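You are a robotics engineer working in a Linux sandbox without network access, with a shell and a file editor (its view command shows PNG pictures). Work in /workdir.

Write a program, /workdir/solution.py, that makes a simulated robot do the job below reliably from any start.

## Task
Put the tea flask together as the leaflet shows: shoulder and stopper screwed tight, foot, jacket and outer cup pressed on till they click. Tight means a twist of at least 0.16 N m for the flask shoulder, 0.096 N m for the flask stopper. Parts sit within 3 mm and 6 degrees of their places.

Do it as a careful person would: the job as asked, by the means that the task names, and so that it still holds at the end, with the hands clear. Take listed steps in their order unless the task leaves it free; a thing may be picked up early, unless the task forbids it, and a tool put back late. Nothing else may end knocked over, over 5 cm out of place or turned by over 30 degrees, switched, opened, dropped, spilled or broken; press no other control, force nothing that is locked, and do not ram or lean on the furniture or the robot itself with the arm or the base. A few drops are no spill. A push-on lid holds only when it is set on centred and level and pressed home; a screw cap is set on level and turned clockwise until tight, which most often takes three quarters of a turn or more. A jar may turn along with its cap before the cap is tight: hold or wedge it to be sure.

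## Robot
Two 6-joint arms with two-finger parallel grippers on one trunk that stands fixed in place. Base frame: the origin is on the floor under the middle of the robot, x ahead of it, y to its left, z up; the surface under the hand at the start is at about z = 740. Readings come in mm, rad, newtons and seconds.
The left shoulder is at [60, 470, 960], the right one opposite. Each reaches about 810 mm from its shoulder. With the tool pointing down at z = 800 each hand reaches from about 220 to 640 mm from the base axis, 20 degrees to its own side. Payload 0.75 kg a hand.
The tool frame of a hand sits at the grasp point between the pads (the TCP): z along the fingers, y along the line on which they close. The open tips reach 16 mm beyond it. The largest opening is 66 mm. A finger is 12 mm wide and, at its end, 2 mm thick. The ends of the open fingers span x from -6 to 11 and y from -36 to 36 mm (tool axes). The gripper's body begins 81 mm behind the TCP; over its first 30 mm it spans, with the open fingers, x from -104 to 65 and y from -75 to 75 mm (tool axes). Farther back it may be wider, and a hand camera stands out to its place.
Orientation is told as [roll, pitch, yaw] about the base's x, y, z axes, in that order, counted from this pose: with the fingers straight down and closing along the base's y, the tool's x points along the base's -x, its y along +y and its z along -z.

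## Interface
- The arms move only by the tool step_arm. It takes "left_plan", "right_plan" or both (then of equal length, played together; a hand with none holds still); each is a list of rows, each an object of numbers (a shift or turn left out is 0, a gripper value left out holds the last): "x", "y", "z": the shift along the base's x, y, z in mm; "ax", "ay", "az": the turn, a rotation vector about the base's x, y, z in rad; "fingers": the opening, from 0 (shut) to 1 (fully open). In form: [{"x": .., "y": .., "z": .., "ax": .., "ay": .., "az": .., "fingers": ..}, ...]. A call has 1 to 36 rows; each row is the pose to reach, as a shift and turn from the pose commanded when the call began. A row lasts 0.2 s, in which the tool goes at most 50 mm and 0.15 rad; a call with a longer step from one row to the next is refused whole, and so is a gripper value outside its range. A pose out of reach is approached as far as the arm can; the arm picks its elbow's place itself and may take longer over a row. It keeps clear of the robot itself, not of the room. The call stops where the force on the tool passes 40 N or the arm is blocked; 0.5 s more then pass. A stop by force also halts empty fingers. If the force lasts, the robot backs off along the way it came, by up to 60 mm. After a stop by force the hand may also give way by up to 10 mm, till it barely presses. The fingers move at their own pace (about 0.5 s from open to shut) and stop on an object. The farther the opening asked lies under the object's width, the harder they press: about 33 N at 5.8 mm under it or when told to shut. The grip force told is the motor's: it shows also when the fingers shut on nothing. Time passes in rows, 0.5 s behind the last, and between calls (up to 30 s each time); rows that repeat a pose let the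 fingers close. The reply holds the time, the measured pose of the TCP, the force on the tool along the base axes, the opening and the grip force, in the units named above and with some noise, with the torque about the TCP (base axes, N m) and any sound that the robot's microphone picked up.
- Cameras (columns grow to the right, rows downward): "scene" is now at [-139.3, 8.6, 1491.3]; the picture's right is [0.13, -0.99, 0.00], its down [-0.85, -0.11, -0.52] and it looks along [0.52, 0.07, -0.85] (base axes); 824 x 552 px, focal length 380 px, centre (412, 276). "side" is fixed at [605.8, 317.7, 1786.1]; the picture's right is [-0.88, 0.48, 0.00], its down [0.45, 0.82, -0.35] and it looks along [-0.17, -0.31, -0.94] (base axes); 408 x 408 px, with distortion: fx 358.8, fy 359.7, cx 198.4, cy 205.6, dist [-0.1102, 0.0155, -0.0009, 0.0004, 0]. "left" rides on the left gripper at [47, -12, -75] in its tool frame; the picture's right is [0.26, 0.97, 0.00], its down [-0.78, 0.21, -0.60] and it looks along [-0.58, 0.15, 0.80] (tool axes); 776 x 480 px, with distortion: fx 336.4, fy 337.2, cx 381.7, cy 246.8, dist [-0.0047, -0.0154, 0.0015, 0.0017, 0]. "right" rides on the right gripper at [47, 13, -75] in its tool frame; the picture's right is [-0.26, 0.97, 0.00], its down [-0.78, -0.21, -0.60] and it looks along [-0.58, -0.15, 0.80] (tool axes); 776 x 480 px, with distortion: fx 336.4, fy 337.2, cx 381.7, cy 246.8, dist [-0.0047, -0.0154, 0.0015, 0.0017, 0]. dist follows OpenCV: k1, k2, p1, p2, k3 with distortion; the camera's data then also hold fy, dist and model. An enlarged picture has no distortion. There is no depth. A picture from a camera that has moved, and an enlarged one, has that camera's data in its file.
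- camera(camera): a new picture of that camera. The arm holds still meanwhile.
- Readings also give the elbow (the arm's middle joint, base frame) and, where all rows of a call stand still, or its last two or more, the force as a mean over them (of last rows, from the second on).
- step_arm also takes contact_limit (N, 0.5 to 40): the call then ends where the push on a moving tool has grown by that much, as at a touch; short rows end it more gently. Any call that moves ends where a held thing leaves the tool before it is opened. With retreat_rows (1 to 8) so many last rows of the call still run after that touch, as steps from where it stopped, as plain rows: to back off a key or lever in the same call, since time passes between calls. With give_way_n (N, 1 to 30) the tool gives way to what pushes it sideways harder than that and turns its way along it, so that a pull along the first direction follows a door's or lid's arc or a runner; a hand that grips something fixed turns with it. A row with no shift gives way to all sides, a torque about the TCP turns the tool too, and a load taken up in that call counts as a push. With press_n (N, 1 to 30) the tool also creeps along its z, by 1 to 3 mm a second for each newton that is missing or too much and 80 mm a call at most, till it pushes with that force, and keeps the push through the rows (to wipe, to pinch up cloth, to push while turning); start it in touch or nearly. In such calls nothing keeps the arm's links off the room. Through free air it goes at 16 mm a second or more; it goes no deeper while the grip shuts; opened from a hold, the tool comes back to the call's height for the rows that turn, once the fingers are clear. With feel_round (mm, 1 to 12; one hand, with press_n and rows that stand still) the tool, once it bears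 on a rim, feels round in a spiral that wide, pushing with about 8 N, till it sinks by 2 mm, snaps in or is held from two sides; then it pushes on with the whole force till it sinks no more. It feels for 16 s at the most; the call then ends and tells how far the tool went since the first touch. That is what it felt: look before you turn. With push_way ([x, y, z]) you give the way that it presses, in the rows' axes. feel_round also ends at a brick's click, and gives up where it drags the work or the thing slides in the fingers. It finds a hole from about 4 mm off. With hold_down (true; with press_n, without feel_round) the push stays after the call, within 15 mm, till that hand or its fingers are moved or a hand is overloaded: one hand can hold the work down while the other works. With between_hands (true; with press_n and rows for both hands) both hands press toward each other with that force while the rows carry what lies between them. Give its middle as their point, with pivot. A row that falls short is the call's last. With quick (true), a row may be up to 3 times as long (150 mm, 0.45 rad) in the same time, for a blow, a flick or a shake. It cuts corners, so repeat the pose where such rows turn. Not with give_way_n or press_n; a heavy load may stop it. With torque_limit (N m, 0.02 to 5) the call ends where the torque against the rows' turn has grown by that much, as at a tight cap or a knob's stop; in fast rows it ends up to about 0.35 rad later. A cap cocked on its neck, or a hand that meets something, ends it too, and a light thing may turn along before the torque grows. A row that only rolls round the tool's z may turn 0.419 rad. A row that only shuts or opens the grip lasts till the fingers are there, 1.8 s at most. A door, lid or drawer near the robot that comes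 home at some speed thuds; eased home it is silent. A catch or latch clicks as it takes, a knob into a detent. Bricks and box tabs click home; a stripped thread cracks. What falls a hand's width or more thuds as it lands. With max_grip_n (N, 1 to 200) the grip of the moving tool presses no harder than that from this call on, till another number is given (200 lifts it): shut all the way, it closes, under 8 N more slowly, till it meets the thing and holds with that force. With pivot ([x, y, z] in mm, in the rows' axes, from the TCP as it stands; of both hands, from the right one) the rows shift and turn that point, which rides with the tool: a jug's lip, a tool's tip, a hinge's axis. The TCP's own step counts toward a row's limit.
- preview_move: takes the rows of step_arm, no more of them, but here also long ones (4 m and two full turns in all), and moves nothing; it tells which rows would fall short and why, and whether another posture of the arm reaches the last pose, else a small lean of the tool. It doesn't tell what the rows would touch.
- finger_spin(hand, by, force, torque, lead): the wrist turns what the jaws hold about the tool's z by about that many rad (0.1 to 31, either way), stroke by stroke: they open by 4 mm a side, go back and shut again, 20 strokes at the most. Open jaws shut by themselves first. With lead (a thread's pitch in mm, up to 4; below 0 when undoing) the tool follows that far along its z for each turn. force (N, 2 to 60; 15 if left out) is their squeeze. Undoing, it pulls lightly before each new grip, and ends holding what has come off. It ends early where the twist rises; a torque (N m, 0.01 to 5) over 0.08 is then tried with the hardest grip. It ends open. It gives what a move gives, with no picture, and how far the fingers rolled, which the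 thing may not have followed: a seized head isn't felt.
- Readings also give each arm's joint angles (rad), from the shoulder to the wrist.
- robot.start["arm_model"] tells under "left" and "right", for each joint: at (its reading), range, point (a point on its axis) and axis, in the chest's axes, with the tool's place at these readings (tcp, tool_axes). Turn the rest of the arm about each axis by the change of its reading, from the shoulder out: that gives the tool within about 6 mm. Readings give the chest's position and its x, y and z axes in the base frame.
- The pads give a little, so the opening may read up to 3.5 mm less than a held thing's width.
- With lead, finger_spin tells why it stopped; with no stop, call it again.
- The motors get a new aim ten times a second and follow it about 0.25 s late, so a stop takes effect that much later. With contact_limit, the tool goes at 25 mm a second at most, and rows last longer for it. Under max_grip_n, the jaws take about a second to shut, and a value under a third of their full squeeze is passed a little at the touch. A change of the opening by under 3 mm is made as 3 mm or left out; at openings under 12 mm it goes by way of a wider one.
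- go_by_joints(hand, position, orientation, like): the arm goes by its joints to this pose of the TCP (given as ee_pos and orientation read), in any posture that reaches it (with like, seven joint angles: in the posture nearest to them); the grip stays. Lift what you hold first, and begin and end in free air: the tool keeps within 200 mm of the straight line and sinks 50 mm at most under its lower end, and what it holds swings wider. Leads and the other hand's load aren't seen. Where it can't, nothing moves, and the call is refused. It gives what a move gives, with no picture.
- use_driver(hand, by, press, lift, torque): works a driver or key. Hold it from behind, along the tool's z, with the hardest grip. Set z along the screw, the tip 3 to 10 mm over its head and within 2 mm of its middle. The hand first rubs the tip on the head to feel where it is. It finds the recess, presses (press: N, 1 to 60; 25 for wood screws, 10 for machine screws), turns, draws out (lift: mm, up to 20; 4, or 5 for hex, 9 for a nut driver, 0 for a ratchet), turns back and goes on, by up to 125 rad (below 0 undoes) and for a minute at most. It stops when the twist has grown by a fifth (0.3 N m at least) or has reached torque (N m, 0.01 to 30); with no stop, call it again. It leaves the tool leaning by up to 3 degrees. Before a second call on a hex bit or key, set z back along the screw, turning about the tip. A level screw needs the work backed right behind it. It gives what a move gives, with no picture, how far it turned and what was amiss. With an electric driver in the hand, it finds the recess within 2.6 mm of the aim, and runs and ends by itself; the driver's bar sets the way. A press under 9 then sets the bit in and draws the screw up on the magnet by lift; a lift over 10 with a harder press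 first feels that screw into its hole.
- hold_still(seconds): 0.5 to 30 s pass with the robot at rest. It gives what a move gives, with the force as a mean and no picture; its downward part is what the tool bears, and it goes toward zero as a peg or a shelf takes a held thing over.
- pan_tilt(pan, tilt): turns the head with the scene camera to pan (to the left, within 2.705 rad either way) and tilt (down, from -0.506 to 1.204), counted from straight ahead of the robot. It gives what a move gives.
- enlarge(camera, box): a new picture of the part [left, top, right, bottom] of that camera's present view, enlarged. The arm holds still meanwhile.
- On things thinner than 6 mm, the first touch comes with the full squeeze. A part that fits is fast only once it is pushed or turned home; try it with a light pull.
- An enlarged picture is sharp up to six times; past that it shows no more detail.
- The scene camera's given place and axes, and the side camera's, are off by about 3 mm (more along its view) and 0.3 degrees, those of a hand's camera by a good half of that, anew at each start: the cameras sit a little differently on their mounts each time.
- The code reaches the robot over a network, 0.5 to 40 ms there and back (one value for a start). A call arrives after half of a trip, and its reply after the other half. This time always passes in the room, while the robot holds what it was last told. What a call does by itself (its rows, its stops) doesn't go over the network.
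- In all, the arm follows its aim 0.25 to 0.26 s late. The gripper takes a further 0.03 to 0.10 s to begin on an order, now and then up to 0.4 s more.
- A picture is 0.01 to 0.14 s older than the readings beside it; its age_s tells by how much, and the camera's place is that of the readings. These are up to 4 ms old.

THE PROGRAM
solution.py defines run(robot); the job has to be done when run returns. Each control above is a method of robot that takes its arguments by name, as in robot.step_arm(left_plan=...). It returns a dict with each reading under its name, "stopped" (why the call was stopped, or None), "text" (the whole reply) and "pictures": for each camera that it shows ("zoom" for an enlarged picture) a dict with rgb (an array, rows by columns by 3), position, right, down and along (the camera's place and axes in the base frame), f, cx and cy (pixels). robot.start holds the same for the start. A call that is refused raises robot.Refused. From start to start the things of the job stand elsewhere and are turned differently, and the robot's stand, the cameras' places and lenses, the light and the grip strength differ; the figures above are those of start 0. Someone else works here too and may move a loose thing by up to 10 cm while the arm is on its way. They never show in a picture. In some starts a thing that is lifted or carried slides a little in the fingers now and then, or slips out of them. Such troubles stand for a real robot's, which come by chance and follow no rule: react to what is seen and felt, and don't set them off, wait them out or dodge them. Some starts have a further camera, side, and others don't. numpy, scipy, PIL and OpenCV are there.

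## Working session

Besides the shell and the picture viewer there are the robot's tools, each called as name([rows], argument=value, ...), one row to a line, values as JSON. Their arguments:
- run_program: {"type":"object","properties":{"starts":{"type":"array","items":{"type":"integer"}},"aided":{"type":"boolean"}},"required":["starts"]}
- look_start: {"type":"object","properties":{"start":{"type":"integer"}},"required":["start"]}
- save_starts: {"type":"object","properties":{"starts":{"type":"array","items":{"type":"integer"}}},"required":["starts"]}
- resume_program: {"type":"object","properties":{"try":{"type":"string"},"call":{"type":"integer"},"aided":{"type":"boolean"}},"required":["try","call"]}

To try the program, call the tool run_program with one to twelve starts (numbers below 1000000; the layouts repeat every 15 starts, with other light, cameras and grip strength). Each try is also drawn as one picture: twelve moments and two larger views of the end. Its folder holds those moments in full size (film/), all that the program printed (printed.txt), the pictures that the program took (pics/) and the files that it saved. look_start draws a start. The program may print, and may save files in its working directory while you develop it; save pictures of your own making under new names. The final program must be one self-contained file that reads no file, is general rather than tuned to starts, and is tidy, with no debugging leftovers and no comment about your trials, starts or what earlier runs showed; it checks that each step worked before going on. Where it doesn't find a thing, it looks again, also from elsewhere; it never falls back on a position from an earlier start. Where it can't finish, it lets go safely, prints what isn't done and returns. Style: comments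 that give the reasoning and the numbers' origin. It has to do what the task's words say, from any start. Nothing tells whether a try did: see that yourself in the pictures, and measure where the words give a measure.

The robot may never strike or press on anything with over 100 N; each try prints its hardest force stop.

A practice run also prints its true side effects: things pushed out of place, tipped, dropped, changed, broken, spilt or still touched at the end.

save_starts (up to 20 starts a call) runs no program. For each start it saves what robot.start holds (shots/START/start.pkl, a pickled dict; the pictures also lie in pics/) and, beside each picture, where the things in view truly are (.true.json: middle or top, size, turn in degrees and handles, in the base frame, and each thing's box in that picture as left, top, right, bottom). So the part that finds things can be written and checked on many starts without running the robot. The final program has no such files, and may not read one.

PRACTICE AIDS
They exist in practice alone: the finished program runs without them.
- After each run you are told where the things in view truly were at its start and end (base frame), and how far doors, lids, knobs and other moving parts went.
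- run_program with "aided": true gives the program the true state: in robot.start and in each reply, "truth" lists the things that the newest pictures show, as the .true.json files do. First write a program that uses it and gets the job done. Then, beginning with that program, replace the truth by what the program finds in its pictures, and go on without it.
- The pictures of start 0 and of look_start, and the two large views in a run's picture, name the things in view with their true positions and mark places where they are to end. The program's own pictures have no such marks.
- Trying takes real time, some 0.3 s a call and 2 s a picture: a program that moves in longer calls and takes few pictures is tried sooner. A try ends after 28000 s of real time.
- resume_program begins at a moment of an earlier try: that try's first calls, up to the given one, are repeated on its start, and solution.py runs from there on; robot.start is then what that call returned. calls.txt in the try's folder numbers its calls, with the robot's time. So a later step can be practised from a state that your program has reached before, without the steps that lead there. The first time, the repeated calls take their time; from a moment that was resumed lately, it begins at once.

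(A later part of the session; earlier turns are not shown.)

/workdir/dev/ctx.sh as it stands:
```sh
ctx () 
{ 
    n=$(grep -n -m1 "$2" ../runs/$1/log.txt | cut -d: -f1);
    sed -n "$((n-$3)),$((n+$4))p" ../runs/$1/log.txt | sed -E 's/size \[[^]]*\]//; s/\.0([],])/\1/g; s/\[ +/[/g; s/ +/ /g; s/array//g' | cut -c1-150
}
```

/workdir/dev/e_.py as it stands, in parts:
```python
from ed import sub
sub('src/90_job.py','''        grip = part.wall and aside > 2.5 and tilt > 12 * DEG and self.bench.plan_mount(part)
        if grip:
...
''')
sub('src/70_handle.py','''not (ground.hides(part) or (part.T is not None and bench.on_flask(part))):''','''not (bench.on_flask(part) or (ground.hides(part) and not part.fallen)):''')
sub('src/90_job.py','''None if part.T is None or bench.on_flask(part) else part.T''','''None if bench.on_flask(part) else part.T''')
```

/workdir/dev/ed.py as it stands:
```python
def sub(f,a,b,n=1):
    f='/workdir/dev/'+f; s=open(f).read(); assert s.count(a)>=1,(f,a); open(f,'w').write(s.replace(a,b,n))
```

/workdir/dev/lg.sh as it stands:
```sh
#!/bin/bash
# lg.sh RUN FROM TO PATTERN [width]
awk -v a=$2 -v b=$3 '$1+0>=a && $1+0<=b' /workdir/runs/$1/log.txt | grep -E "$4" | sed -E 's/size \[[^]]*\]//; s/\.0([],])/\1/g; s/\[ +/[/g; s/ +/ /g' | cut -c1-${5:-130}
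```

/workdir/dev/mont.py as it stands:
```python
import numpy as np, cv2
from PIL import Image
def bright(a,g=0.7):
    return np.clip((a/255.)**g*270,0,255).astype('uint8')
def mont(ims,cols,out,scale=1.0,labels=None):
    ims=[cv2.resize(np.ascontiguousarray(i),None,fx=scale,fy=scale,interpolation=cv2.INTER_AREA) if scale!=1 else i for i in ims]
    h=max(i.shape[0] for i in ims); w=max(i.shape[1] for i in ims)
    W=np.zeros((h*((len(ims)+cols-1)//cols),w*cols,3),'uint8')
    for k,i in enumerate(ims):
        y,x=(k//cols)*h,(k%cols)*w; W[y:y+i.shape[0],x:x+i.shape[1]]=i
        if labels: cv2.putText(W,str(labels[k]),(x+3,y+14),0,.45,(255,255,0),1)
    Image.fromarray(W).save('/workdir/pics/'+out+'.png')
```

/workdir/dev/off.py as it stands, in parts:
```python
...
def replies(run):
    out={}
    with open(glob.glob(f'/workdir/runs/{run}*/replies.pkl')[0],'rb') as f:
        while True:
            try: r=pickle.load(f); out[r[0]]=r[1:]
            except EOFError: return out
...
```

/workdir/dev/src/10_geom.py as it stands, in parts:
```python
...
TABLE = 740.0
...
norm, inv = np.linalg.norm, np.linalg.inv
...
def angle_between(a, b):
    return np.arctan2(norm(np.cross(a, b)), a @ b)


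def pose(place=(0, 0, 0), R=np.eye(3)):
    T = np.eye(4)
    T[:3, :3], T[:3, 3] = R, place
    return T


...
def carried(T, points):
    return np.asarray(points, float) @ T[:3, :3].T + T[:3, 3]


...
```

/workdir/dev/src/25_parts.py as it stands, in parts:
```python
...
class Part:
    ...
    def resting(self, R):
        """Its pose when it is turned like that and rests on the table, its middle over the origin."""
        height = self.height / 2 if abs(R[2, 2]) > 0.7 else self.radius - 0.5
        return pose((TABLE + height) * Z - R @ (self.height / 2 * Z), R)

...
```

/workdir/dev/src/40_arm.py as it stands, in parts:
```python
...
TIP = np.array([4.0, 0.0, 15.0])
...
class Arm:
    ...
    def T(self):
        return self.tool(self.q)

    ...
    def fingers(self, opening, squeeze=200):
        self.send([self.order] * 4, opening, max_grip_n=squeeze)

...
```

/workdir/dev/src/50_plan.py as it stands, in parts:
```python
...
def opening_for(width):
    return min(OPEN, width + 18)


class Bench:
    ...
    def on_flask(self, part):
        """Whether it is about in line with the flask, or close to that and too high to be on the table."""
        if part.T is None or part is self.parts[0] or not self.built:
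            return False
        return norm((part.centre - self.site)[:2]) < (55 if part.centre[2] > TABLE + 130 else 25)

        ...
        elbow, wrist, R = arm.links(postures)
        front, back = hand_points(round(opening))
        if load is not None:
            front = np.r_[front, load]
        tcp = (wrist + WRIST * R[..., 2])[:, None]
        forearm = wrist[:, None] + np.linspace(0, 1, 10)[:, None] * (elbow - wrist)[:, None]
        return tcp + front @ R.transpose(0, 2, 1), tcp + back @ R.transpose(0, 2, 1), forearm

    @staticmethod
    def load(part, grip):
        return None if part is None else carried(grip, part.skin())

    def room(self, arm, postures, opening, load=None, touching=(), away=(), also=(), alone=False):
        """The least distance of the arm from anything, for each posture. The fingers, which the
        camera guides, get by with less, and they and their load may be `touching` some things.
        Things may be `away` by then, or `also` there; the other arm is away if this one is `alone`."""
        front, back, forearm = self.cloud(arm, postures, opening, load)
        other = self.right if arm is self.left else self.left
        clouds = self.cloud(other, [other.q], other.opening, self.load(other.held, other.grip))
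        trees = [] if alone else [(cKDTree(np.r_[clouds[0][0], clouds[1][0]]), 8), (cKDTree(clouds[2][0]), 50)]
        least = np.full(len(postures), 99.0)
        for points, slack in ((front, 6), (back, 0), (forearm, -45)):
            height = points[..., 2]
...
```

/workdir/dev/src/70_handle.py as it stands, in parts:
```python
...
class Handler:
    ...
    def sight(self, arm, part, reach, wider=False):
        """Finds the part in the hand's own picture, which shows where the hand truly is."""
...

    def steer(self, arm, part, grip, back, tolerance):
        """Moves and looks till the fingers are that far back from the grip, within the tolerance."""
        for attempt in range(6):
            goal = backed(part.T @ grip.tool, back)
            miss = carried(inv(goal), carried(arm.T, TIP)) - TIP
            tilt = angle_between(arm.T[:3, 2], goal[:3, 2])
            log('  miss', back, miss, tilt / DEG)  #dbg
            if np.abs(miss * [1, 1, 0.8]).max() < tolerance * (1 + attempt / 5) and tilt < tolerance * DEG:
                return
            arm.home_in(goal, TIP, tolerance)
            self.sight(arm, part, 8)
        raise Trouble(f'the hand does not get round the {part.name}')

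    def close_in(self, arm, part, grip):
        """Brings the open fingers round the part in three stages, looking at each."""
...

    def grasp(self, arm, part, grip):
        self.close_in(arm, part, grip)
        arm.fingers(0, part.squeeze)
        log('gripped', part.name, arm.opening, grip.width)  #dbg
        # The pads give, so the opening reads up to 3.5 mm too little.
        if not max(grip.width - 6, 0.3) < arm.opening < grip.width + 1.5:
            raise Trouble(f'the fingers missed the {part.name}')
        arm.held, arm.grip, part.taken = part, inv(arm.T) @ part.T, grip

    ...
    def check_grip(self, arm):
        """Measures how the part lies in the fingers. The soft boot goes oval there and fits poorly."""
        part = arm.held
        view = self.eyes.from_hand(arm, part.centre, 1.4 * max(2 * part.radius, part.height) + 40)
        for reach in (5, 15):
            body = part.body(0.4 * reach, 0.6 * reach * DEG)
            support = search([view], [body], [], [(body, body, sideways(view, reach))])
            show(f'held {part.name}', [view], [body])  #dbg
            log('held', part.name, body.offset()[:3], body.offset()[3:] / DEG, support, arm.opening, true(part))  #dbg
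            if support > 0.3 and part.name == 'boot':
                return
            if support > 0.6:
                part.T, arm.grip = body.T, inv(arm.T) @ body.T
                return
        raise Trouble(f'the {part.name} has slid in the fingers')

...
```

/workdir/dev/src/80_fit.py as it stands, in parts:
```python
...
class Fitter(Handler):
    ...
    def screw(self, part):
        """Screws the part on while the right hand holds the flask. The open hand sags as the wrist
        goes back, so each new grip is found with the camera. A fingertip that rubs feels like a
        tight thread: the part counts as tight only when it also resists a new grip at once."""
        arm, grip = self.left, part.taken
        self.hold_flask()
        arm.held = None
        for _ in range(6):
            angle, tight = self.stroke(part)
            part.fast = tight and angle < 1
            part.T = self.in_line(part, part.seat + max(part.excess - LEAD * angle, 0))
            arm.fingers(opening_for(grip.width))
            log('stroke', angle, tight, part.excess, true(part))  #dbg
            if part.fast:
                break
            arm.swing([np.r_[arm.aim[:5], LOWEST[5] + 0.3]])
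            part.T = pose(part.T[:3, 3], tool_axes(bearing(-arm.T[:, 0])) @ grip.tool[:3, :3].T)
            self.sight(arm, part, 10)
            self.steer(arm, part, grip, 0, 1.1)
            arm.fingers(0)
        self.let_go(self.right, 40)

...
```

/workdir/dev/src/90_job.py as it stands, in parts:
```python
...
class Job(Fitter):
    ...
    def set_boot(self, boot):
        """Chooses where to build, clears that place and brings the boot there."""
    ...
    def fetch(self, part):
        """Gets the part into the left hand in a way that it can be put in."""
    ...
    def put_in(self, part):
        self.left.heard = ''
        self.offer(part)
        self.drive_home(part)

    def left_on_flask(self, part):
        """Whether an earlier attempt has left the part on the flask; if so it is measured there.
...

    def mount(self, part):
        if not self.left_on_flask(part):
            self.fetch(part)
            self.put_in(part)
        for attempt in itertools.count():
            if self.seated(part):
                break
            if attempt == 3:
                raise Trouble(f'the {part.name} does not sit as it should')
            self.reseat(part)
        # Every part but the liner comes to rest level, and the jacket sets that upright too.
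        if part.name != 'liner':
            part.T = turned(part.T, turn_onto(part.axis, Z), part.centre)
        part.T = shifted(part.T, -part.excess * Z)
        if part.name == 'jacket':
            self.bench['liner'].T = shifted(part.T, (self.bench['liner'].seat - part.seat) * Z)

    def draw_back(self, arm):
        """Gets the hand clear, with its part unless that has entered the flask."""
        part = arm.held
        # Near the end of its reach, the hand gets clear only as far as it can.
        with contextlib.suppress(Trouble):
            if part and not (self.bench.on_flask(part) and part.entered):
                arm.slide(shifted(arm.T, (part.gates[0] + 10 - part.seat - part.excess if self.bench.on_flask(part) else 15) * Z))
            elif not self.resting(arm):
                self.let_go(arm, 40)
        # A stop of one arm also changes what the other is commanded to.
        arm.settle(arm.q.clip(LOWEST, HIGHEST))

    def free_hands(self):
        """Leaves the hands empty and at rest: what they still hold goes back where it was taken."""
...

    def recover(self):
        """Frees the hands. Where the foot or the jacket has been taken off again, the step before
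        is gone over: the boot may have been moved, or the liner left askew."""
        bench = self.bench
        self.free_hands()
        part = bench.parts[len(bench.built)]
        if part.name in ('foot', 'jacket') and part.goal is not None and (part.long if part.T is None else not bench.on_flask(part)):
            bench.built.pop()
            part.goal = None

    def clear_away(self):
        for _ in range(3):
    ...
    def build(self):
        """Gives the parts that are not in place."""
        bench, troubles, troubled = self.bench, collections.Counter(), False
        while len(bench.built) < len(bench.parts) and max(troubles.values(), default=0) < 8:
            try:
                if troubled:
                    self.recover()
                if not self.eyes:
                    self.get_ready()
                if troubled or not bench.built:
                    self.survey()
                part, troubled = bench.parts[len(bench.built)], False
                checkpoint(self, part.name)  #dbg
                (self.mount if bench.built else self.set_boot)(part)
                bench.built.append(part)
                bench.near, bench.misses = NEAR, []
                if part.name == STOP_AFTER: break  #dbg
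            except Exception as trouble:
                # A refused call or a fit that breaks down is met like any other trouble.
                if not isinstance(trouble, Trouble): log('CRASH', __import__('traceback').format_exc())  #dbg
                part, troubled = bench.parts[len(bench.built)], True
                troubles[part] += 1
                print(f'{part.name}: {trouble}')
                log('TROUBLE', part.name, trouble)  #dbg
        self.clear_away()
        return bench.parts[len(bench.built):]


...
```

```bash
cd /workdir/dev; ls ../runs/035_start207 | head -20; cat hooks.py | head -80; sed -n 438,442p ../runs/035_start207/calls.txt | cut -c1-400
```

```text
calls.txt
ck_boot.pkl
ck_cushion.pkl
ck_foot.pkl
ck_gasket.pkl
ck_inner_cup.pkl
ck_jacket.pkl
ck_liner.pkl
ck_loop.pkl
ck_outer_cup.pkl
ck_shoulder.pkl
ck_stopper.pkl
ck_strainer.pkl
film
film.png
log.txt
o
overview18.pkl
overview200.pkl
overview452.pkl
import os, pickle, sys, time, re
def overlay(view,bodies,others=(),scale=1,g=0.7):
    im=np.clip((view.rgb/255.)**g*260,0,255).astype('uint8')
    if scale!=1: im=cv2.resize(im,None,fx=scale,fy=scale,interpolation=cv2.INTER_CUBIC)
    cols=[(0,255,0),(255,0,255),(0,255,255),(255,255,0)]
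    for i,b in enumerate(bodies):
        _,px,_,o=view.edges_of(b,[*bodies,*others])
        for (u,v) in ((px+.5)*scale).astype(int): im[v,u]=cols[i%4]; im[max(v-1,0),u]=cols[i%4]; im[v,max(u-1,0)]=cols[i%4]
    return im
TRUE={'boot':'flask boot','foot':'flask foot','cushion':'liner cushion','liner':'steel liner','jacket':'flask jacket','loop':'carry loop','gasket':'neck gasket','strainer':'tea strainer','shoulder':'flask shoulder','stopper':'flask stopper','inner cup':'inner cup','outer cup':'outer cup','block':'liner block'}
np.set_printoptions(precision=2, suppress=True, linewidth=250, floatmode='fixed')
OFFLINE = False; CALLS = [0]; LAST = {}; T0 = time.time(); SEEN = {}
class Spy:
    def __init__(self, robot):
        self.r, self.start, self.Refused = robot, robot.start, robot.Refused
        for t in robot.start.get('truth', []): SEEN[t['name']] = t
        if not OFFLINE: pickle.dump(dict(robot.start, pictures={}), open('start.pkl', 'wb'))
    def __getattr__(self, name):
        def call(**kw):
            CALLS[0] += 1
            reply = getattr(self.r, name)(**kw)
            for t in reply.get('truth', []): SEEN[t['name']] = t
            if not OFFLINE:
                slim = dict(reply, pictures={k: dict(p, rgb=cv2.imencode('.png', p['rgb'], [16, 1])[1]) for k, p in reply.get('pictures', {}).items() if name in ('camera', 'enlarge')})
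                with open('replies.pkl', 'ab') as f: pickle.dump((CALLS[0], name, kw, slim), f)
            LAST['t'] = reply.get('t', LAST.get('t'))
            s = sounds(reply.get('text', ''))
            if s or reply.get('stopped'): log('  !!', name, s, reply.get('stopped'))
            return reply
        return call
def sounds(text):
    return [l for l in text.split('\n') if l and not re.match(r'(t:|left_|right_|chest|head pan|left joints|right joints|stops so far|stopped in|taken|enlarged|[0-9.]+ times)', l) and 'picture' not in l]
def log(*a):
    print(CALLS[0], *[f'{x:.2f}' if isinstance(x, (float, np.floating)) else x for x in a], flush=True, file=sys.stdout if OFFLINE else open('log.txt', 'a'))
def show(tag, views, bodies, others=()):
    os.makedirs('o', exist_ok=True)
    ims = [overlay(v, bodies, others) for v in views]
    ims = [np.pad(i, ((0, max(552 - i.shape[0], 0)), (0, 0), (0, 0))) for i in ims]
    cv2.imwrite(f"o/{CALLS[0]:04d}_{tag.replace(' ', '_')}.jpg", np.hstack(ims)[..., ::-1], [1, 88])
def keep_overview(v):
    if not OFFLINE: pickle.dump(dict(rgb=v.rgb, f=v.f, cx=v.origin[0] + .5, cy=v.origin[1] + .5, position=v.T[:3, 3], right=v.T[:3, 0], down=v.T[:3, 1], along=v.T[:3, 2], truth=SEEN), open(f'overview{CALLS[0]}.pkl', 'wb'))
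def checkpoint(job, tag):
    b = job.bench
    S = dict(arms=[{k: (v.name if k == 'held' and v else v) for k, v in a.__dict__.items() if k != 'robot'} for a in job.arms],
             parts={p.name: p.T for p in b.parts}, built=[p.name for p in b.built], lumps=[carried(l.T, l.half * np.array([(1, 1, 0), (1, -1, 0), (-1, 1, 0), (-1, -1, 0)])) for l in b.lumps],
             walls=None if b.walls is None else b.walls.data, eyes=(job.eyes.lenses, job.eyes.mounts), chosen=b.chosen, calls=CALLS[0], watching=job.watching)
    if not OFFLINE: pickle.dump(S, open(f"ck_{tag.replace(' ', '_')}.pkl", 'wb'))
    log('==== checkpoint', tag, f"sim {LAST.get('t')} real {time.time() - T0:.0f} cpu {time.process_time():.0f}")
def restore(job):
    if not RESUME: return False
    S = pickle.load(open(RESUME, 'rb')); b = job.bench
    for a, d in zip(job.arms, S['arms']):
        a.__dict__.update(d); a.held = a.held and b[a.held]
    for p in b.parts: p.T = S['parts'][p.name]
    b.built = [b[n] for n in S['built']]
    for p in b.built: p.T[2, 3] = TABLE + p.seat
    pass; b.lumps = [Lump(l, 25) for l in S['lumps']]; b.walls = None if S['walls'] is None else cKDTree(S['walls'])
    job.eyes = Eyes.__new__(Eyes); job.eyes.robot, job.eyes.arms = job.robot, job.arms; job.eyes.lenses, job.eyes.mounts = S['eyes']
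    b.chosen = S.get('chosen'); CALLS[0] = S['calls']; job.watching = S['watching']
    return True
def true(part):
    t = SEEN.get(TRUE[part.name])
    return "" if not t else f"TRUE {t['centre']} size {t['size']} tilt {t['tilt']} yaw {t['yaw']} z {t['foot_top_z']}"
def trace(arm, was, path, touching):
    if OFFLINE: return
    with open('trace.pkl', 'ab') as f: pickle.dump(dict(call=CALLS[0], arm=arm.name, side0=was[0], side=arm.side, q0=was[1], aim0=path[0], aim=path[-1], q=arm.q, lag=arm.read - arm.order, touching=touching, n=len(path)), f)
STATS = []
438 720.0 s step_arm
439 720.0 s enlarge
440 722.8 s step_arm
441 724.8 s step_arm
442 727.7 s step_arm
```

```bash
cd /workdir/dev; diff bak/src_031/50_plan.py src/50_plan.py; for r in ../runs/03[15]*; do echo -n "$r "; grep -B1 -m1 "gripped gasket" $r/log.txt | tr '\n' ' ' | cut -c1-120; echo; done
```

```text
69c69
<     outward = bearing(part.centre - arm.shoulder)
---
>     outward, slant = bearing(part.centre - arm.shoulder), turn_onto(Z, part.axis * np.sign(part.axis[2]))
74c74
<         R = tool_axes(heading, lean * DEG)
---
>         R = slant @ tool_axes(heading, lean * DEG)
87c87
<             point = part.T[:3, 3] + side * (part.radius - part.wall / 2) * R[:, 1] + (part.height - depth + 2) * Z
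---
>             point = part.T[:3, 3] + side * (part.radius - part.wall / 2) * R[:, 1] + (part.height - depth + 2) * part.axis
124c124,127
<         return part is not self.parts[0] and bool(self.built) and norm((part.centre - self.site)[:2]) < 25
---
>         """Whether it is about in line with the flask, or close to that and too high to be on the table."""
>         if part.T is None or part is self.parts[0] or not self.built:
>             return False
>         return norm((part.centre - self.site)[:2]) < (55 if part.centre[2] > TABLE + 130 else 25)
386c389
<         stops = cheapest(options, rate)[0]
---
>         stops = cheapest(options, rate)[0] if end_room[1] > -5 else None
../runs/031_start101 450   miss 0 [0.37 0.21 0.50] 0.50 451 gripped gasket 5.00 5.30 

../runs/031_start102 385   miss 0 [0.73 0.30 0.17] 0.26 386 gripped gasket 5.90 5.30 

../runs/031_start103 484   miss 0 [-0.03  0.68 -0.06] 0.27 485 gripped gasket 5.00 5.30 

../runs/031_start104 513   miss 0 [ 0.72  1.30 -1.19] 0.51 514 gripped gasket 5.00 5.30 

../runs/031_start105 409   miss 0 [ 0.15 -0.13  0.52] 0.16 410 gripped gasket 5.50 5.30 

../runs/031_start106 426   miss 0 [ 0.21  1.07 -1.54] 0.39 427 gripped gasket 4.90 5.30 

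../runs/031_start107 463   miss 0 [0.67 0.21 0.90] 0.62 464 gripped gasket 5.00 5.30 

../runs/031_start108 444   miss 0 [ 0.68 -0.82  0.57] 0.06 445 gripped gasket 5.70 5.30 

../runs/031_start109 397   miss 0 [0.34 0.39 0.92] 0.09 398 gripped gasket 5.70 5.30 

../runs/031_start110 458   miss 0 [0.28 0.56 0.67] 0.52 459 gripped gasket 5.00 5.30 

../runs/031_start111 36   miss 0 [-1.23  0.04 -1.07] 0.40 37 gripped gasket 5.00 5.30 

../runs/031_start112 444   miss 0 [ 0.26 -0.84  0.35] 0.23 445 gripped gasket 5.00 5.30 

../runs/035_start203 535   miss 0 [-0.45  0.03  0.39] 0.44 536 gripped gasket 5.80 5.30 

../runs/035_start204 
../runs/035_start205 450   miss 0 [ 0.33 -0.53  0.44] 0.11 451 gripped gasket 5.80 5.30 

../runs/035_start206 583   miss 0 [ 0.34 -0.50 -0.26] 0.12 584 gripped gasket 0.00 5.30 

../runs/035_start207 439   miss 0 [ 0.00  0.40 -0.50] 0.23 440 gripped gasket 0.00 5.30 

../runs/035_start208 
../runs/035_start209 618   miss 0 [1.07 0.66 1.50] 0.40 619 gripped gasket 5.00 5.30 

../runs/035_start210 405   miss 0 [ 0.26 -0.95  0.42] 0.39 406 gripped gasket 0.00 5.30 
```

```bash
cd /workdir/dev; cat ov.py; ls ../runs/035_start207/o | grep -E "^04[3-6]"; ./lg.sh 035_start207 440 470 . 150; python3 - <<'E'
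import pickle
f=open('/workdir/runs/035_start207/replies.pkl','rb')
while True:
    try: n,name,kw,r=pickle.load(f)
    except EOFError: break
    if n in (429,438,440,466,464): print(n,name,{k:(v if k[-4:]!='plan' else (len(v),v[0])) for k,v in kw.items()}); print([l for l in r['text'].split('\n') if not l.startswith(('right','chest','head'))]); print([ (t['centre'],t['tilt']) for t in r.get('truth',[]) if 'gasket' in t['name']])
E
```

```text
"""ov.py RUN scale cols n1 n2 ... : montage of overlays"""
import sys,glob,cv2
from mont import mont
run=sorted(glob.glob(f'/workdir/runs/{sys.argv[1]}*'))[0]
fs=[f for n in sys.argv[4:] for f in sorted(glob.glob(f'{run}/o/{int(n):04d}_*'))]
mont([cv2.imread(f)[...,::-1] for f in fs],int(sys.argv[3]),'a',float(sys.argv[2]),[f.split('/')[-1][:-4] for f in fs])
0430_sight_gasket.jpg
0433_sight_gasket.jpg
0439_sight_gasket.jpg
0452_survey.jpg
0457_sight_gasket.jpg
0461_sight_gasket.jpg
0463_sight_gasket.jpg
0465_sight_gasket.jpg
0468_held_gasket.jpg
440 gripped gasket 0.00 5.30
440 TROUBLE gasket the fingers missed the gasket
452 flask [0.11 0.03] [0.17 0.01] [0.94 0.92]
452 ==== checkpoint gasket sim 735.9 real 742 cpu 116
457 sight left gasket [2.28 -2.63 5.12] [1.20 1.57 -0.23] support 0.97
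457 miss 37.50 [-1.11 -2.01 -1.50] 2.25
457 miss 8.50 [-1.11 -2.01 -30.50] 2.25
461 sight left gasket [-0.75 0.67 0.10] [0.01 0.04 0.04] support 0.96
461 miss 8.50 [2.26 -0.26 0.07] 0.29
463 sight left gasket [0.28 -0.34 -0.05] [0.14 0.04 -0.03] support 0.95
463 miss 8.50 [-0.90 0.50 0.37] 0.15
463 miss 0 [-0.90 0.50 -8.13] 0.15
465 sight left gasket [-0.34 0.19 -0.14] [-0.10 -0.17 0.00] support 0.93
465 miss 0 [-0.78 -0.19 -0.54] 0.23
466 gripped gasket 4.80 5.30
468 held gasket [-0.02 0.84 0.11] [0.22 -1.46 -0.00] 0.94 4.50 TRUE [558, 97, 785] tilt 1 yaw 37.0 z [779, 791]
429 step_arm {'left_plan': (6, {'x': 0.0, 'y': 0.0, 'z': 0.0, 'ax': 0.0, 'ay': 0.0, 'az': 0.0, 'fingers': 0.353030303030303}), 'max_grip_n': 200}
['t: 709.6', 'left_ee_pos: [558.5, 124.6, 801.3]', 'left_orientation: [-0.028, -0.333, -0.618]', 'left_ft_force: [1.7, -1.8, 2.9]', 'left_mean force: [1.37, -1.22, 2.03]', 'left_moment: [0.09, 0.13, -0.03]', 'left_opening: 22.8', 'left_gripper_force: 0.0', 'left_joint angles: [0.593, 0.862, 0.0, 1.121, 0.049, 0.827, -0.056]', 'left_elbow: [281.1, 321.1, 1110.0]', "left joints allow a turn about the tool's z of: [2.967, -2.967]"]
[([560.0, 95.0, 745.0], 0)]
438 step_arm {'left_plan': (4, {'x': 1.8003051638597753, 'y': -0.5887143809853228, 'z': 2.3155026442950657, 'ax': -0.00285353393414478, 'ay': -0.004450570328797762, 'az': -0.0003771973037718023})}
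['t: 720.0', 'left_ee_pos: [570.8, 119.6, 765.2]', 'left_orientation: [-0.039, -0.363, -0.605]', 'left_ft_force: [-1.0, 0.9, -4.1]', 'left_mean force: [-0.12, -0.25, -3.34]', 'left_moment: [-0.02, -0.16, -0.03]', 'left_opening: 22.8', 'left_gripper_force: 0.0', 'left_joint angles: [0.588, 0.956, 0.0, 1.072, 0.066, 0.754, -0.066]', 'left_elbow: [292.9, 315.0, 1083.7]', "left joints allow a turn about the tool's z of: [2.967, -3.142]"]
[([560.0, 95.0, 745.0], 0)]
440 step_arm {'left_plan': (6, {'x': 0.0, 'y': 0.0, 'z': 0.0, 'ax': 0.0, 'ay': 0.0, 'az': 0.0, 'fingers': 0.0}), 'max_grip_n': 10}
['t: 722.8', 'left_ee_pos: [571.6, 118.2, 768.7]', 'left_orientation: [-0.037, -0.367, -0.604]', 'left_ft_force: [3.8, -1.6, -2.7]', 'left_mean force: [1.71, -0.72, -2.84]', 'left_moment: [0.02, 0.06, -0.01]', 'left_opening: 0.0', 'left_gripper_force: 0.2', 'left_joint angles: [0.59, 0.953, 0.0, 1.065, 0.059, 0.759, -0.058]', 'left_elbow: [292.1, 314.9, 1085.1]', "left joints allow a turn about the tool's z of: [2.967, -3.142]"]
[([559.0, 96.0, 745.0], 0)]
464 step_arm {'left_plan': (5, {'x': 1.4992687675839989, 'y': -1.4635420338901781, 'z': 0.764191337819284, 'ax': -0.006280956834558168, 'ay': -0.004999977197647695, 'az': -0.0017160045048390245})}
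['t: 759.4', 'left_ee_pos: [543.8, 91.3, 765.8]', 'left_orientation: [-0.021, -0.375, -0.869]', 'left_ft_force: [-6.4, 4.6, 2.3]', 'left_mean force: [-7.03, 5.07, 2.16]', 'left_moment: [0.07, 0.13, -0.01]', 'left_opening: 23.1', 'left_gripper_force: 0.0', 'left_joint angles: [0.628, 0.939, 0.0, 1.108, 0.161, 0.742, -0.346]', 'left_elbow: [283.9, 306.9, 1089.0]', "left joints allow a turn about the tool's z of: [2.618, -3.316]"]
[([559.0, 96.0, 745.0], 0)]
466 step_arm {'left_plan': (6, {'x': 0.0, 'y': 0.0, 'z': 0.0, 'ax': 0.0, 'ay': 0.0, 'az': 0.0, 'fingers': 0.0}), 'max_grip_n': 10}
['t: 762.3', 'left_ee_pos: [545.2, 89.3, 764.9]', 'left_orientation: [-0.023, -0.385, -0.866]', 'left_ft_force: [-4.0, 2.5, 5.0]', 'left_mean force: [-1.77, 1.43, 3.33]', 'left_moment: [-0.11, -0.13, 0.01]', 'left_opening: 4.8', 'left_gripper_force: 10.1', 'left_joint angles: [0.63, 0.944, 0.0, 1.105, 0.166, 0.73, -0.346]', 'left_elbow: [285.1, 306.0, 1087.8]', "left joints allow a turn about the tool's z of: [2.618, -3.316]"]
[([559.0, 98.0, 745.0], 1)]
```

```bash
cd /workdir/dev; cat > st_close.py <<'E'
import pickle,glob,re,sys,numpy as np,collections
np.set_printoptions(precision=1,suppress=True,linewidth=200)
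D=collections.defaultdict(list)
for run in sorted(glob.glob('/workdir/runs/'+sys.argv[1])):
    g={int(m[1]):m[2] for m in re.finditer(r'^(\d+) gripped ([a-z ]+) ',open(run+'/log.txt').read(),re.M)}
    f=open(run+'/replies.pkl','rb'); last=None; lastkw=None
    while True:
        try: n,name,kw,r=pickle.load(f)
        except EOFError: break
        if n in g and 'left_plan' in kw:
            d=np.subtract(r['left_ee_pos'],last['left_ee_pos'])
            D[g[n]].append(d[2])
            if g[n]=='gasket': print(run[-3:],n,d,r['left_opening'],'F',np.array(last.get('left_mean force')),'lastmove z',round(lastkw['left_plan'][-1]['z'],1))
        if 'left_ee_pos' in r: last=r; lastkw=kw
for k,v in D.items(): print(k,np.sort(v))
E
python3 st_close.py '03[15]*'
```

```text
101 451 [ 1.  -0.6 -0.3] 5.0 F [-6.5 10.9  1.9] lastmove z -31.0
102 386 [-1.8  0.6 -2.9] 5.9 F [-0.5  0.4  2. ] lastmove z -36.3
103 518 [-0.7 -0.4 -0.1] 5.2 F [  6.  -10.8  -3.4] lastmove z 0.4
104 514 [ 2.  -1.1 -0.3] 5.0 F [-6.   3.8  1.4] lastmove z -21.2
105 445 [ 0.3 -0.5  0.4] 5.2 F [-7.3  7.4  1.7] lastmove z -25.1
106 456 [ 1.  -0.7 -0.4] 5.9 F [-4.9  8.5  2.1] lastmove z -33.6
107 464 [0. 0. 0.] 5.0 F [ 3.8 -7.7 -3.6] lastmove z 0.4
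108 445 [-0.1 -0.2  0. ] 5.7 F [-9.3  3.6  1.2] lastmove z 2.5
109 398 [ 1.2 -0.9  0. ] 5.7 F [-10.3   5.2   1.5] lastmove z -7.2
110 491 [ 0.9  1.2 -1.6] 5.0 F [  5.4 -11.8  -2.6] lastmove z -0.3
111 37 [ 1.   1.1 -0.1] 5.0 F [-1.2  0.5 -2.6] lastmove z 2.6
111 472 [-1.1 -0.2 -1.1] 5.1 F [ 1.9 -0.5  2. ] lastmove z -3.3
112 445 [ 1.2 -1.6  1.3] 5.0 F [-0.8  0.3 -3.6] lastmove z 3.2
203 536 [ 0.   1.  -0.9] 5.8 F [ 1.8 -1.4  2.3] lastmove z -0.3
205 482 [ 0.7  1.4 -0.5] 5.2 F [ 2.9 -6.3 -3.1] lastmove z -3.0
206 584 [ 1.4 -1.3  6.9] 0.0 F [ 4.9 -8.8 -3.2] lastmove z 26.2
206 615 [-0.6 -1.4 -0.7] 5.6 F [-3.3  5.8  2.1] lastmove z -23.3
207 440 [ 0.8 -1.4  3.5] 0.0 F [-0.1 -0.2 -3.3] lastmove z 2.4
207 466 [ 1.4 -2.  -0.9] 4.8 F [-7.   5.1  2.2] lastmove z -7.1
209 619 [ 1.1 -0.7  0. ] 5.0 F [-5.4  3.8  1.9] lastmove z 0.4
209 650 [0.  0.  0.1] 5.2 F [ 3.3 -7.4 -3. ] lastmove z 0.3
210 406 [ 1.9 -1.3  5.1] 0.0 F [-0.5 -0.1 -3.4] lastmove z 30.5
210 432 [ 1.3 -1.6  3.9] 3.8 F [-0.  -0.1 -3.9] lastmove z 4.0
outer cup [-0.7 -0.3 -0.2 -0.2 -0.2 -0.1 -0.1 -0.1 -0.1 -0.1  0.   0.   0.   0.   0.   0.   0.3  2.2  4.1]
boot [-4.3 -2.1 -2.  -1.6 -1.4 -1.  -0.9 -0.9 -0.7 -0.3 -0.3 -0.1  0.   0.   0.   0.1  0.2  0.7  0.9  1.6  2.3]
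shoulder [-0.9 -0.5 -0.5 -0.5 -0.4 -0.3 -0.3 -0.2 -0.2 -0.2 -0.2 -0.2 -0.2  0.   0.   0.   0.   0.   0.   0.   0.   0.   0.   0.1  0.2  0.2  0.3  0.5  4.5]
foot [-1.5 -0.6 -0.3 -0.2 -0.1 -0.1 -0.1 -0.1 -0.1 -0.1  0.   0.   0.   0.   0.   0.   0.   0.   0.   0.   0.1  0.1  0.1  0.1  0.1  0.2  0.2  0.7  1.2  1.5  2.1  2.4]
cushion [-4.2 -2.1 -1.8 -1.6 -1.5 -1.  -0.9 -0.7 -0.4 -0.2 -0.1 -0.1  0.   0.   0.   0.   0.   0.   0.2  0.3  0.4  0.8  0.9  1.2  2.5  3.8]
liner [-0.7 -0.6 -0.6 -0.5 -0.5 -0.5 -0.4 -0.3 -0.3 -0.3 -0.3 -0.2 -0.2 -0.1 -0.1 -0.1  0.   0.   0.   0.   0.   0.   0.   0.   0.   0.   0.1  0.1  0.1  0.1  0.1  0.1  0.2  0.4  0.4  0.5]
jacket [-0.3 -0.3 -0.3 -0.2 -0.2 -0.2 -0.1 -0.1 -0.1 -0.1 -0.1  0.   0.   0.   0.   0.   0.   0.   0.   0.   0.1  0.1  0.1  0.2  0.2  0.3  0.5  0.7  1.   1.2]
loop [-0.8 -0.4  0.   0.   0.   0.   0.1  0.1  0.1  0.1  0.2  0.2  0.3  0.3  0.3  0.4  0.5  0.7  0.8  3.6  4.1]
gasket [-2.9 -1.6 -1.1 -0.9 -0.9 -0.7 -0.5 -0.4 -0.3 -0.3 -0.1 -0.1  0.   0.   0.   0.   0.1  0.4  1.3  3.5  3.9  5.1  6.9]
strainer [-4.4 -1.  -1.  -0.8 -0.7 -0.5 -0.4 -0.4 -0.4 -0.1 -0.1  0.   0.   0.   0.   0.   0.1  0.7  0.8  0.9  2.7  3.6]
stopper [-1.1 -0.7 -0.6 -0.5 -0.4 -0.4 -0.3 -0.3 -0.3 -0.1 -0.1 -0.1 -0.1  0.   0.   0.   0.1  0.1  0.2  0.2  0.2]
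inner cup [-1.8 -1.3 -0.3 -0.2 -0.2 -0.1  0.   0.   0.   0.   0.   0.1  0.1  0.1  0.2  0.4  1.4]
```

```bash
cd /workdir/dev; grep -H "can't take" ../runs/03*/log.txt | cut -c1-260; source ctx.sh; r=$(grep -l "can't take" ../runs/035*/log.txt | head -1 | cut -d/ -f3); ctx $r "can't take" 8 12; grep -h TROUBLE ../runs/031*/log.txt | cut -d' ' -f2- | sort | uniq -c
```

```text
../runs/030_start30/log.txt:265   !! step_arm ["left hand out of reach, approached as far as the arm can: row 1 (row 1: the arm can't take that pose from this posture; short by 0.0 mm and 0.052 rad)"] None
../runs/030_start40/log.txt:755   !! step_arm ["left hand out of reach, approached as far as the arm can: row 1 (row 1: the arm can't take that pose from this posture; short by 0.0 mm and 0.052 rad)"] None
../runs/035_start205/log.txt:915   !! step_arm ["left hand out of reach, approached as far as the arm can: row 1 (row 1: the arm can't take that pose from this posture; short by 0.0 mm and 0.052 rad)"] None
../runs/035_start205/log.txt:963   !! step_arm ["left hand out of reach, approached as far as the arm can: row 1 (row 1: the arm can't take that pose from this posture; short by 0.0 mm and 0.07 rad)"] None
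875 miss 0 [0.45 2.39 4.49] 2.33
877 sight left stopper [-1.28 1.57 -0.03] [-0.61 -0.14 -0.81] support 0.81
877 miss 0 [-1.41 0.25 0.38] 0.43
883 sight left stopper [-1.37 -0.62 -0.01] [0.16 -0.16 -0.69] support 0.82
883 miss 0 [0.65 0.45 -1.04] 0.35
912 turn 4.90 [1.24 -0.63 0.22] 0.19 TRUE [385, 135, 964] tilt 1 yaw -151.0 z [951, 978]
913 turn 4.96 [-1.46 1.53 -0.13] 0.22 TRUE [385, 135, 964] tilt 1 yaw -154.0 z [951, 978]
914 turn 5.02 [0.98 -1.27 6.33] 0.77 TRUE [385, 135, 964] tilt 1 yaw -155.0 z [951, 978]
915 !! step_arm ["left hand out of reach, approached as far as the arm can: row 1 (row 1: the arm can't take that pose from this posture; short by 0.0
915 TROUBLE stopper the left arm did not get there: out of reach
932 flask [0.15 2.56] [-0.14 2.47] [0.78 0.79]
932 ==== checkpoint stopper sim 1747.3 real 2737 cpu 362
936 inspect stopper flask [0.42 0.24] host [-0.07 -0.20] loose [-1.56 1.80 -0.56] [0.74 -0.93 0.00] cam [-1.42 0.60 0.57] [-0.21 -0.16 -0.27] [0.97 0.
936 seated? stopper 1.59 -0.03 1.19 False TRUE [384, 138, 964] tilt 0 yaw -155.0 z [951, 977]
940 sight left stopper [-4.36 1.97 -1.00] [-0.60 -1.21 -1.02] support 0.83
940 miss 45.50 [1.10 0.88 0.64] 1.23
940 miss 16.50 [1.10 0.88 -28.36] 1.23
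943 sight left stopper [-1.25 0.85 -0.36] [-0.45 -0.90 0.21] support 0.77
943 miss 16.50 [-0.35 -0.67 -0.44] 0.79
943 miss 0 [-0.35 -0.67 -16.94] 0.79
945 sight left stopper [0.25 -0.92 -0.33] [0.43 0.02 -0.66] support 0.78
      1 TROUBLE boot the outer cup is not where it was
      1 TROUBLE boot the strainer is not where it was
      1 TROUBLE foot the foot is not where it was
      8 TROUBLE gasket the gasket is not where it was
      1 TROUBLE inner cup the inner cup is not where it was
      1 TROUBLE stopper the stopper is not where it was
```

```bash
cd /workdir/dev; python3 - <<'E'
import glob,re,pickle,numpy as np
for f in sorted(glob.glob('/workdir/runs/*/log.txt')):
    L=open(f).read().split('\n')
    for i,l in enumerate(L):
        if 'left the tool' in l and '!!' in l:
            n=int(l.split()[0]); g=[x for x in L[:i] if ' gripped ' in x]
            z=None
            try:
                F=open(f.replace('log.txt','replies.pkl'),'rb'); zs={}
                while True:
                    m,name,kw,r=pickle.load(F)
                    side='left' if 'left_plan' in kw else 'right'
                    if name=='step_arm': zs[m]=r[side+'_ee_pos'][2]
                    if m==n: break
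                z=round(zs[n]-zs[int(g[-1].split()[0])],1)
            except Exception as e: z=repr(e)[:30]
            print(f.split('/')[3],n,g[-1] if g else None,'dz',z, re.sub(r'\s+',' ',l)[:130])
E
grep -l "has slid" ../runs/*/log.txt
```

```text
027_start7 61 60 gripped boot 3.20 4.50 dz FileNotFoundError(2, 'No such  61 !! step_arm [] stopped in row 8 (left hand): the held thing left the tool; the commanded pose is now the measured one
028_start20 369 368 gripped loop 31.80 33 dz FileNotFoundError(2, 'No such  369 !! step_arm [] stopped in row 7 (left hand): the held thing left the tool; the commanded pose is now the measured one
029_start22 165 161 gripped cushion 36.10 39.60 dz FileNotFoundError(2, 'No such  165 !! step_arm [] stopped in row 9 (left hand): the held thing left the tool; the commanded pose is now the measured one
029_start25 149 146 gripped liner 45.60 46.60 dz FileNotFoundError(2, 'No such  149 !! step_arm ['heard: thud'] stopped in row 18 (left hand): the held thing left the tool; the commanded pose is now the measure
029_start41 553 550 gripped loop 31.50 33 dz FileNotFoundError(2, 'No such  553 !! step_arm [] stopped in row 8 (left hand): the held thing left the tool; the commanded pose is now the measured one
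030_start42 59 58 gripped boot 3.40 4.50 dz FileNotFoundError(2, 'No such  59 !! step_arm [] stopped in row 7 (left hand): the held thing left the tool; the commanded pose is now the measured one
035_start203 88 87 gripped boot 2.70 4.50 dz 38.5 88 !! step_arm [] stopped in row 8 (left hand): the held thing left the tool; the commanded pose is now the measured one
035_start207 188 187 gripped liner 44.70 46.60 dz 38.6 188 !! step_arm [] stopped in row 9 (left hand): the held thing left the tool; the commanded pose is now the measured one
035_start209 623 619 gripped gasket 5.00 5.30 dz 341.0 623 !! step_arm ['heard: thud, thud'] stopped in row 7 (left hand): the held thing left the tool; the commanded pose is now the me
../runs/027_start4/log.txt
../runs/033_start105/log.txt
```

```bash
cd /workdir/dev; python3 - <<'E'
from ed import sub
sub('src/70_handle.py','''    def grasp(self, arm, part, grip):
        self.close_in(arm, part, grip)
        arm.fingers(0, part.squeeze)
''','''    def shut_on(self, arm, part, grip):
        """Shuts the fingers. A joint that friction has held back may let go meanwhile and lift
        the hand off the part: then they open, and are brought round it again."""
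        for _ in range(3):
            arm.fingers(0, part.squeeze)
            if self.miss(arm, part.T @ grip.tool)[2] > -1 - grip.depth / 4:
                return
            log('  risen', self.miss(arm, part.T @ grip.tool), arm.opening)  #dbg
            arm.fingers(opening_for(grip.width))
            self.sight(arm, part, 8)
            self.steer(arm, part, grip, 0, 1.1)
        arm.fingers(0, part.squeeze)

    def grasp(self, arm, part, grip):
        self.close_in(arm, part, grip)
        self.shut_on(arm, part, grip)
''')
sub('src/70_handle.py','''    def steer(self, arm, part, grip, back, tolerance):
''','''    @staticmethod
    def miss(arm, goal):
        """How far the fingertips are from their place at that pose, in its axes."""
        return carried(inv(goal) @ arm.T, TIP) - TIP

    def steer(self, arm, part, grip, back, tolerance):
''')
sub('src/70_handle.py','''            miss = carried(inv(goal), carried(arm.T, TIP)) - TIP
            tilt = angle_between(arm.T[:3, 2], goal[:3, 2])
''','''            miss, tilt = self.miss(arm, goal), angle_between(arm.T[:3, 2], goal[:3, 2])
''')
sub('src/80_fit.py','''            arm.fingers(0)
        self.let_go''','''            self.shut_on(arm, part, grip)
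        self.let_go''')
sub('src/90_job.py','''        part = arm.held
        # Near the end of its reach, the hand gets clear only as far as it can.
        with contextlib.suppress(Trouble):''','''        part, arm.aim = arm.held, arm.q
        # Near the end of its reach, the hand gets clear only as far as it can.
        with contextlib.suppress(Trouble, self.robot.Refused):''')
sub('src/90_job.py','''    def recover(self):
        """Frees the hands. Where the foot or the jacket has been taken off again, the step before
        is gone over: the boot may have been moved, or the liner left askew."""
        bench = self.bench
        self.free_hands()
        part = bench.parts[len(bench.built)]
        if part.name in ('foot', 'jacket') and part.goal is not None and (part.long if part.T is None else not bench.on_flask(part)):
            bench.built.pop()
            part.goal = None

''','')
sub('src/90_job.py','''    def mount(self, part):
        if not self.left_on_flask(part):
            self.fetch(part)
            self.put_in(part)
        for attempt''','''    def make_sure(self, part):
        for attempt''')
sub('src/90_job.py','''    def draw_back(self, arm):''','''    def advance(self, part):
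        """Puts the next part in. Where the foot or the jacket has been offered to the flask and is
        not on it, the step before is gone over first: the boot may have slid, or the liner be askew."""
        built = self.bench.built
        if not built:
            self.set_boot(part)
            return built.append(part)
        if not self.left_on_flask(part):
            if part.name in ('foot', 'jacket') and part.goal is not None:
                part.goal = None
                return built.pop()
            self.fetch(part)
            self.put_in(part)
        self.make_sure(part)
        built.append(part)

    def draw_back(self, arm):''')
sub('src/90_job.py','''                    self.recover()
''','''                    self.free_hands()
''')
sub('src/90_job.py','''                (self.mount if bench.built else self.set_boot)(part)
                bench.built.append(part)
''','''                self.advance(part)
''')
sub('src/25_parts.py','''        height = self.height / 2 if abs(R[2, 2]) > 0.7 else self.radius - 0.5
        return pose((TABLE + height) * Z - R @ (self.height / 2 * Z), R)''','''        height = (self.shapes[0].section @ [norm(R[:2, 2]), -R[2, 2]]).max()
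        return pose(np.r_[-self.height / 2 * R[:2, 2], TABLE + height], R)''')
E
sed -n 1,128p src/20_shapes.py | grep -n "section" ; cat fall.py tfa.py tsv.py; python3 - <<'E'
import pickle,glob
for f in ['/workdir/runs/030_start0/overview205.pkl']+sorted(glob.glob('/workdir/runs/035_start20[69]/overview*')):
    t=pickle.load(open(f,'rb'))['truth']; s=t['flask shoulder']; print(f[14:],s['centre'],s['tilt'],s['yaw'])
E
```

```text
5:    """A solid of revolution: its section as (radius, height) corners, counter-clockwise."""
7:    def __init__(self, section, at=(0, 0, 0)):
8:        self.section, self.at = np.array(section, float), np.array(at, float)
9:        self.sides = np.roll(self.section, -1, 0) - self.section
12:        self.radius, self.height = self.section.max(0)
15:        return Lathe(self.section, self.at + by)
18:        """Whether the line from each point to the eye meets one of the section's cones."""
20:        real = self.section[:, 0] + np.abs(self.sides[:, 0]) > 0
21:        (r, z), (dr, dz) = self.section[real].T, self.sides[real].T
37:        for i, (r, z) in enumerate(self.section):
57:                line = self.section[i] + (np.arange(count)[:, None] + .5) / count * self.sides[i]
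"""Dry run in which parts have fallen over: python3 fall.py seed..."""
from dry import *
import dry as D
for seed in map(int,sys.argv[1:]):
    r=np.random.default_rng(seed); f=Fake(); f.Refused=ZeroDivisionError; j=Dry(f); j.S=layout(seed%15); j.n=seed%15; j.survey(); b=j.bench
    p=b[['foot','cushion','strainer','shoulder','stopper','inner cup','outer cup'][seed%7]]; k=b.parts.index(p)
    site=np.array([375,135,740.])
    for q in b.parts[:k]: q.T=pose(site+q.seat*Z); b.built.append(q)
    for q in b.parts[k+1:]:
        if q.distances(site+10*Z)<90: q.T=None
    head=seed%2
    while True:
        xy=r.uniform([270,-200],[650,550]); p.T=shifted(p.resting(turn(np.pi*X) if head else turn(r.uniform(0,7)*Z)@turn(np.pi/2*Y)),[*xy,0])
        if b.gap(carried(p.T,p.skin()),[p]).min()>15: break
    EV.clear(); t=time.process_time(); ax=p.axis
    try: j.fetch(p); o='OK'
    except Trouble as e: o=f'FAIL {e}'
    print(seed,p.name,xy.round(),ax.round(1).tolist(),o,f'{time.process_time()-t:.0f}s',b.near,*EV,flush=True)
from off import *
import sys,time
fs=[f'/workdir/runs/030_start{a}/overview{b}.pkl' for a,b in [(2,284),(2,301),(3,55),(3,261),(3,331),(3,402),(3,428),(3,526),(3,553),(3,595),(3,685),(0,53),(0,141),(0,205)]][int(sys.argv[1])::2]
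V=len(sys.argv)>2
for f in fs:
    d=pickle.load(open(f,'rb')); v=View(d); v.blockers=Eyes.blockers([]); t0=time.time()
    g=Ground(v); found=[]; o=[]; parts=sorted(flask_parts(),key=lambda p:-p.radius*p.height); E=[]
    print(f.split('/',3)[3])
    for p in parts:
        STATS.clear(); t=d['truth'].get(dbg.TRUE[p.name])
        T=g.find(p,found,True)
        if T is None: print('  MISSING',p.name,t and (t['centre'],t['tilt']),sorted(STATS,key=lambda s:-s[1])[:1]); continue
        p.T=T; found.append(p.body()); g.explain(found[-1])
        if t:
            e=norm(p.centre-t['centre']); tilt=angle_between(p.axis,Z)/DEG; bad=(e>16 and p.name!="loop") or abs(tilt-t['tilt'])>10
            if bad or (V and t['tilt']>10 and not p.long):
                by={}
                for s in sorted(STATS,key=lambda s:-s[1]): by.setdefault(round(s[5][2]),s[1:4])
                print('  ','BAD' if bad else 'ok ',p.name,f'e {e:.0f} tilt {tilt:.0f}/{t["tilt"]}',by,flush=True)
from off import *
import sys,time
fs=[f for f in sorted(glob.glob('/workdir/runs/02[89]*/overview18.pkl'))][int(sys.argv[1])::2]
for f in fs:
    d=pickle.load(open(f,'rb')); v=View(d); v.blockers=Eyes.blockers([]); t0=time.time()
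    g=Ground(v); found=[]; o=[]; parts=sorted(flask_parts(),key=lambda p:-p.radius*p.height); E=[]
    for p in parts:
        T=g.find(p,found,False)
        if T is None: T=g.find(p,found,True); o.append(p.name+':2')
        if T is None: T=g.find(p,found,False,True); o.append(p.name+':3')
        if T is None: o.append('MISSING'); continue
        p.T=T; found.append(p.body()); g.explain(found[-1]); t=d['truth'].get(dbg.TRUE[p.name])
        if t:
            E.append(norm(p.centre-t['centre']))
            if E[-1]>16 or angle_between(p.axis,dbg.true_pose(t,p.height)[:3,2])>0.15: o.append(f'BAD {p.name} {E[-1]:.0f}')
    l,w=g.obstacles()
    for p in parts:
        for a in ((True,False),(False,True)):
            T=g.find(p,found,*a)
            if T is not None: o.append(f'FALSE {p.name} {a} {T[:2,3].round()}')
    print(f.split('/')[3],f'{max(E+[0]):.0f}',len(l),o,f'{time.time()-t0:.0f}s',flush=True)
030_start0/overview205.pkl [412.0, 93.0, 768.0] 110 -160.0
035_start206/overview1005.pkl [377.0, 378.0, 769.0] 110 101.0
035_start206/overview1040.pkl [377.0, 378.0, 769.0] 110 101.0
035_start206/overview105.pkl [558.0, 151.0, 767.0] 0 102.0
035_start206/overview1072.pkl [377.0, 378.0, 769.0] 110 101.0
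035_start206/overview1101.pkl [377.0, 378.0, 769.0] 110 101.0
035_start206/overview139.pkl [539.0, 533.0, 800.0] 2 143.0
035_start206/overview204.pkl [539.0, 533.0, 800.0] 2 143.0
035_start206/overview21.pkl [560.0, 149.0, 767.0] 0 102.0
035_start206/overview408.pkl [539.0, 533.0, 800.0] 2 143.0
035_start206/overview600.pkl [539.0, 533.0, 800.0] 2 143.0
035_start206/overview809.pkl [377.0, 377.0, 769.0] 110 103.0
035_start206/overview840.pkl [377.0, 377.0, 769.0] 110 103.0
035_start206/overview891.pkl [377.0, 377.0, 769.0] 110 103.0
035_start206/overview922.pkl [377.0, 377.0, 769.0] 110 103.0
035_start206/overview957.pkl [377.0, 377.0, 769.0] 110 103.0
035_start209/overview1009.pkl [357.0, 504.0, 769.0] 110 17.0
035_start209/overview21.pkl [594.0, 229.0, 767.0] 0 104.0
035_start209/overview40.pkl [594.0, 229.0, 767.0] 0 104.0
035_start209/overview638.pkl [491.0, 343.0, 767.0] 0 112.0
035_start209/overview823.pkl [492.0, 343.0, 801.0] 0 111.0
035_start209/overview857.pkl [357.0, 504.0, 769.0] 110 17.0
035_start209/overview888.pkl [357.0, 504.0, 769.0] 110 17.0
035_start209/overview922.pkl [357.0, 504.0, 769.0] 110 17.0
035_start209/overview951.pkl [357.0, 504.0, 769.0] 110 17.0
035_start209/overview980.pkl [357.0, 504.0, 769.0] 110 17.0
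```

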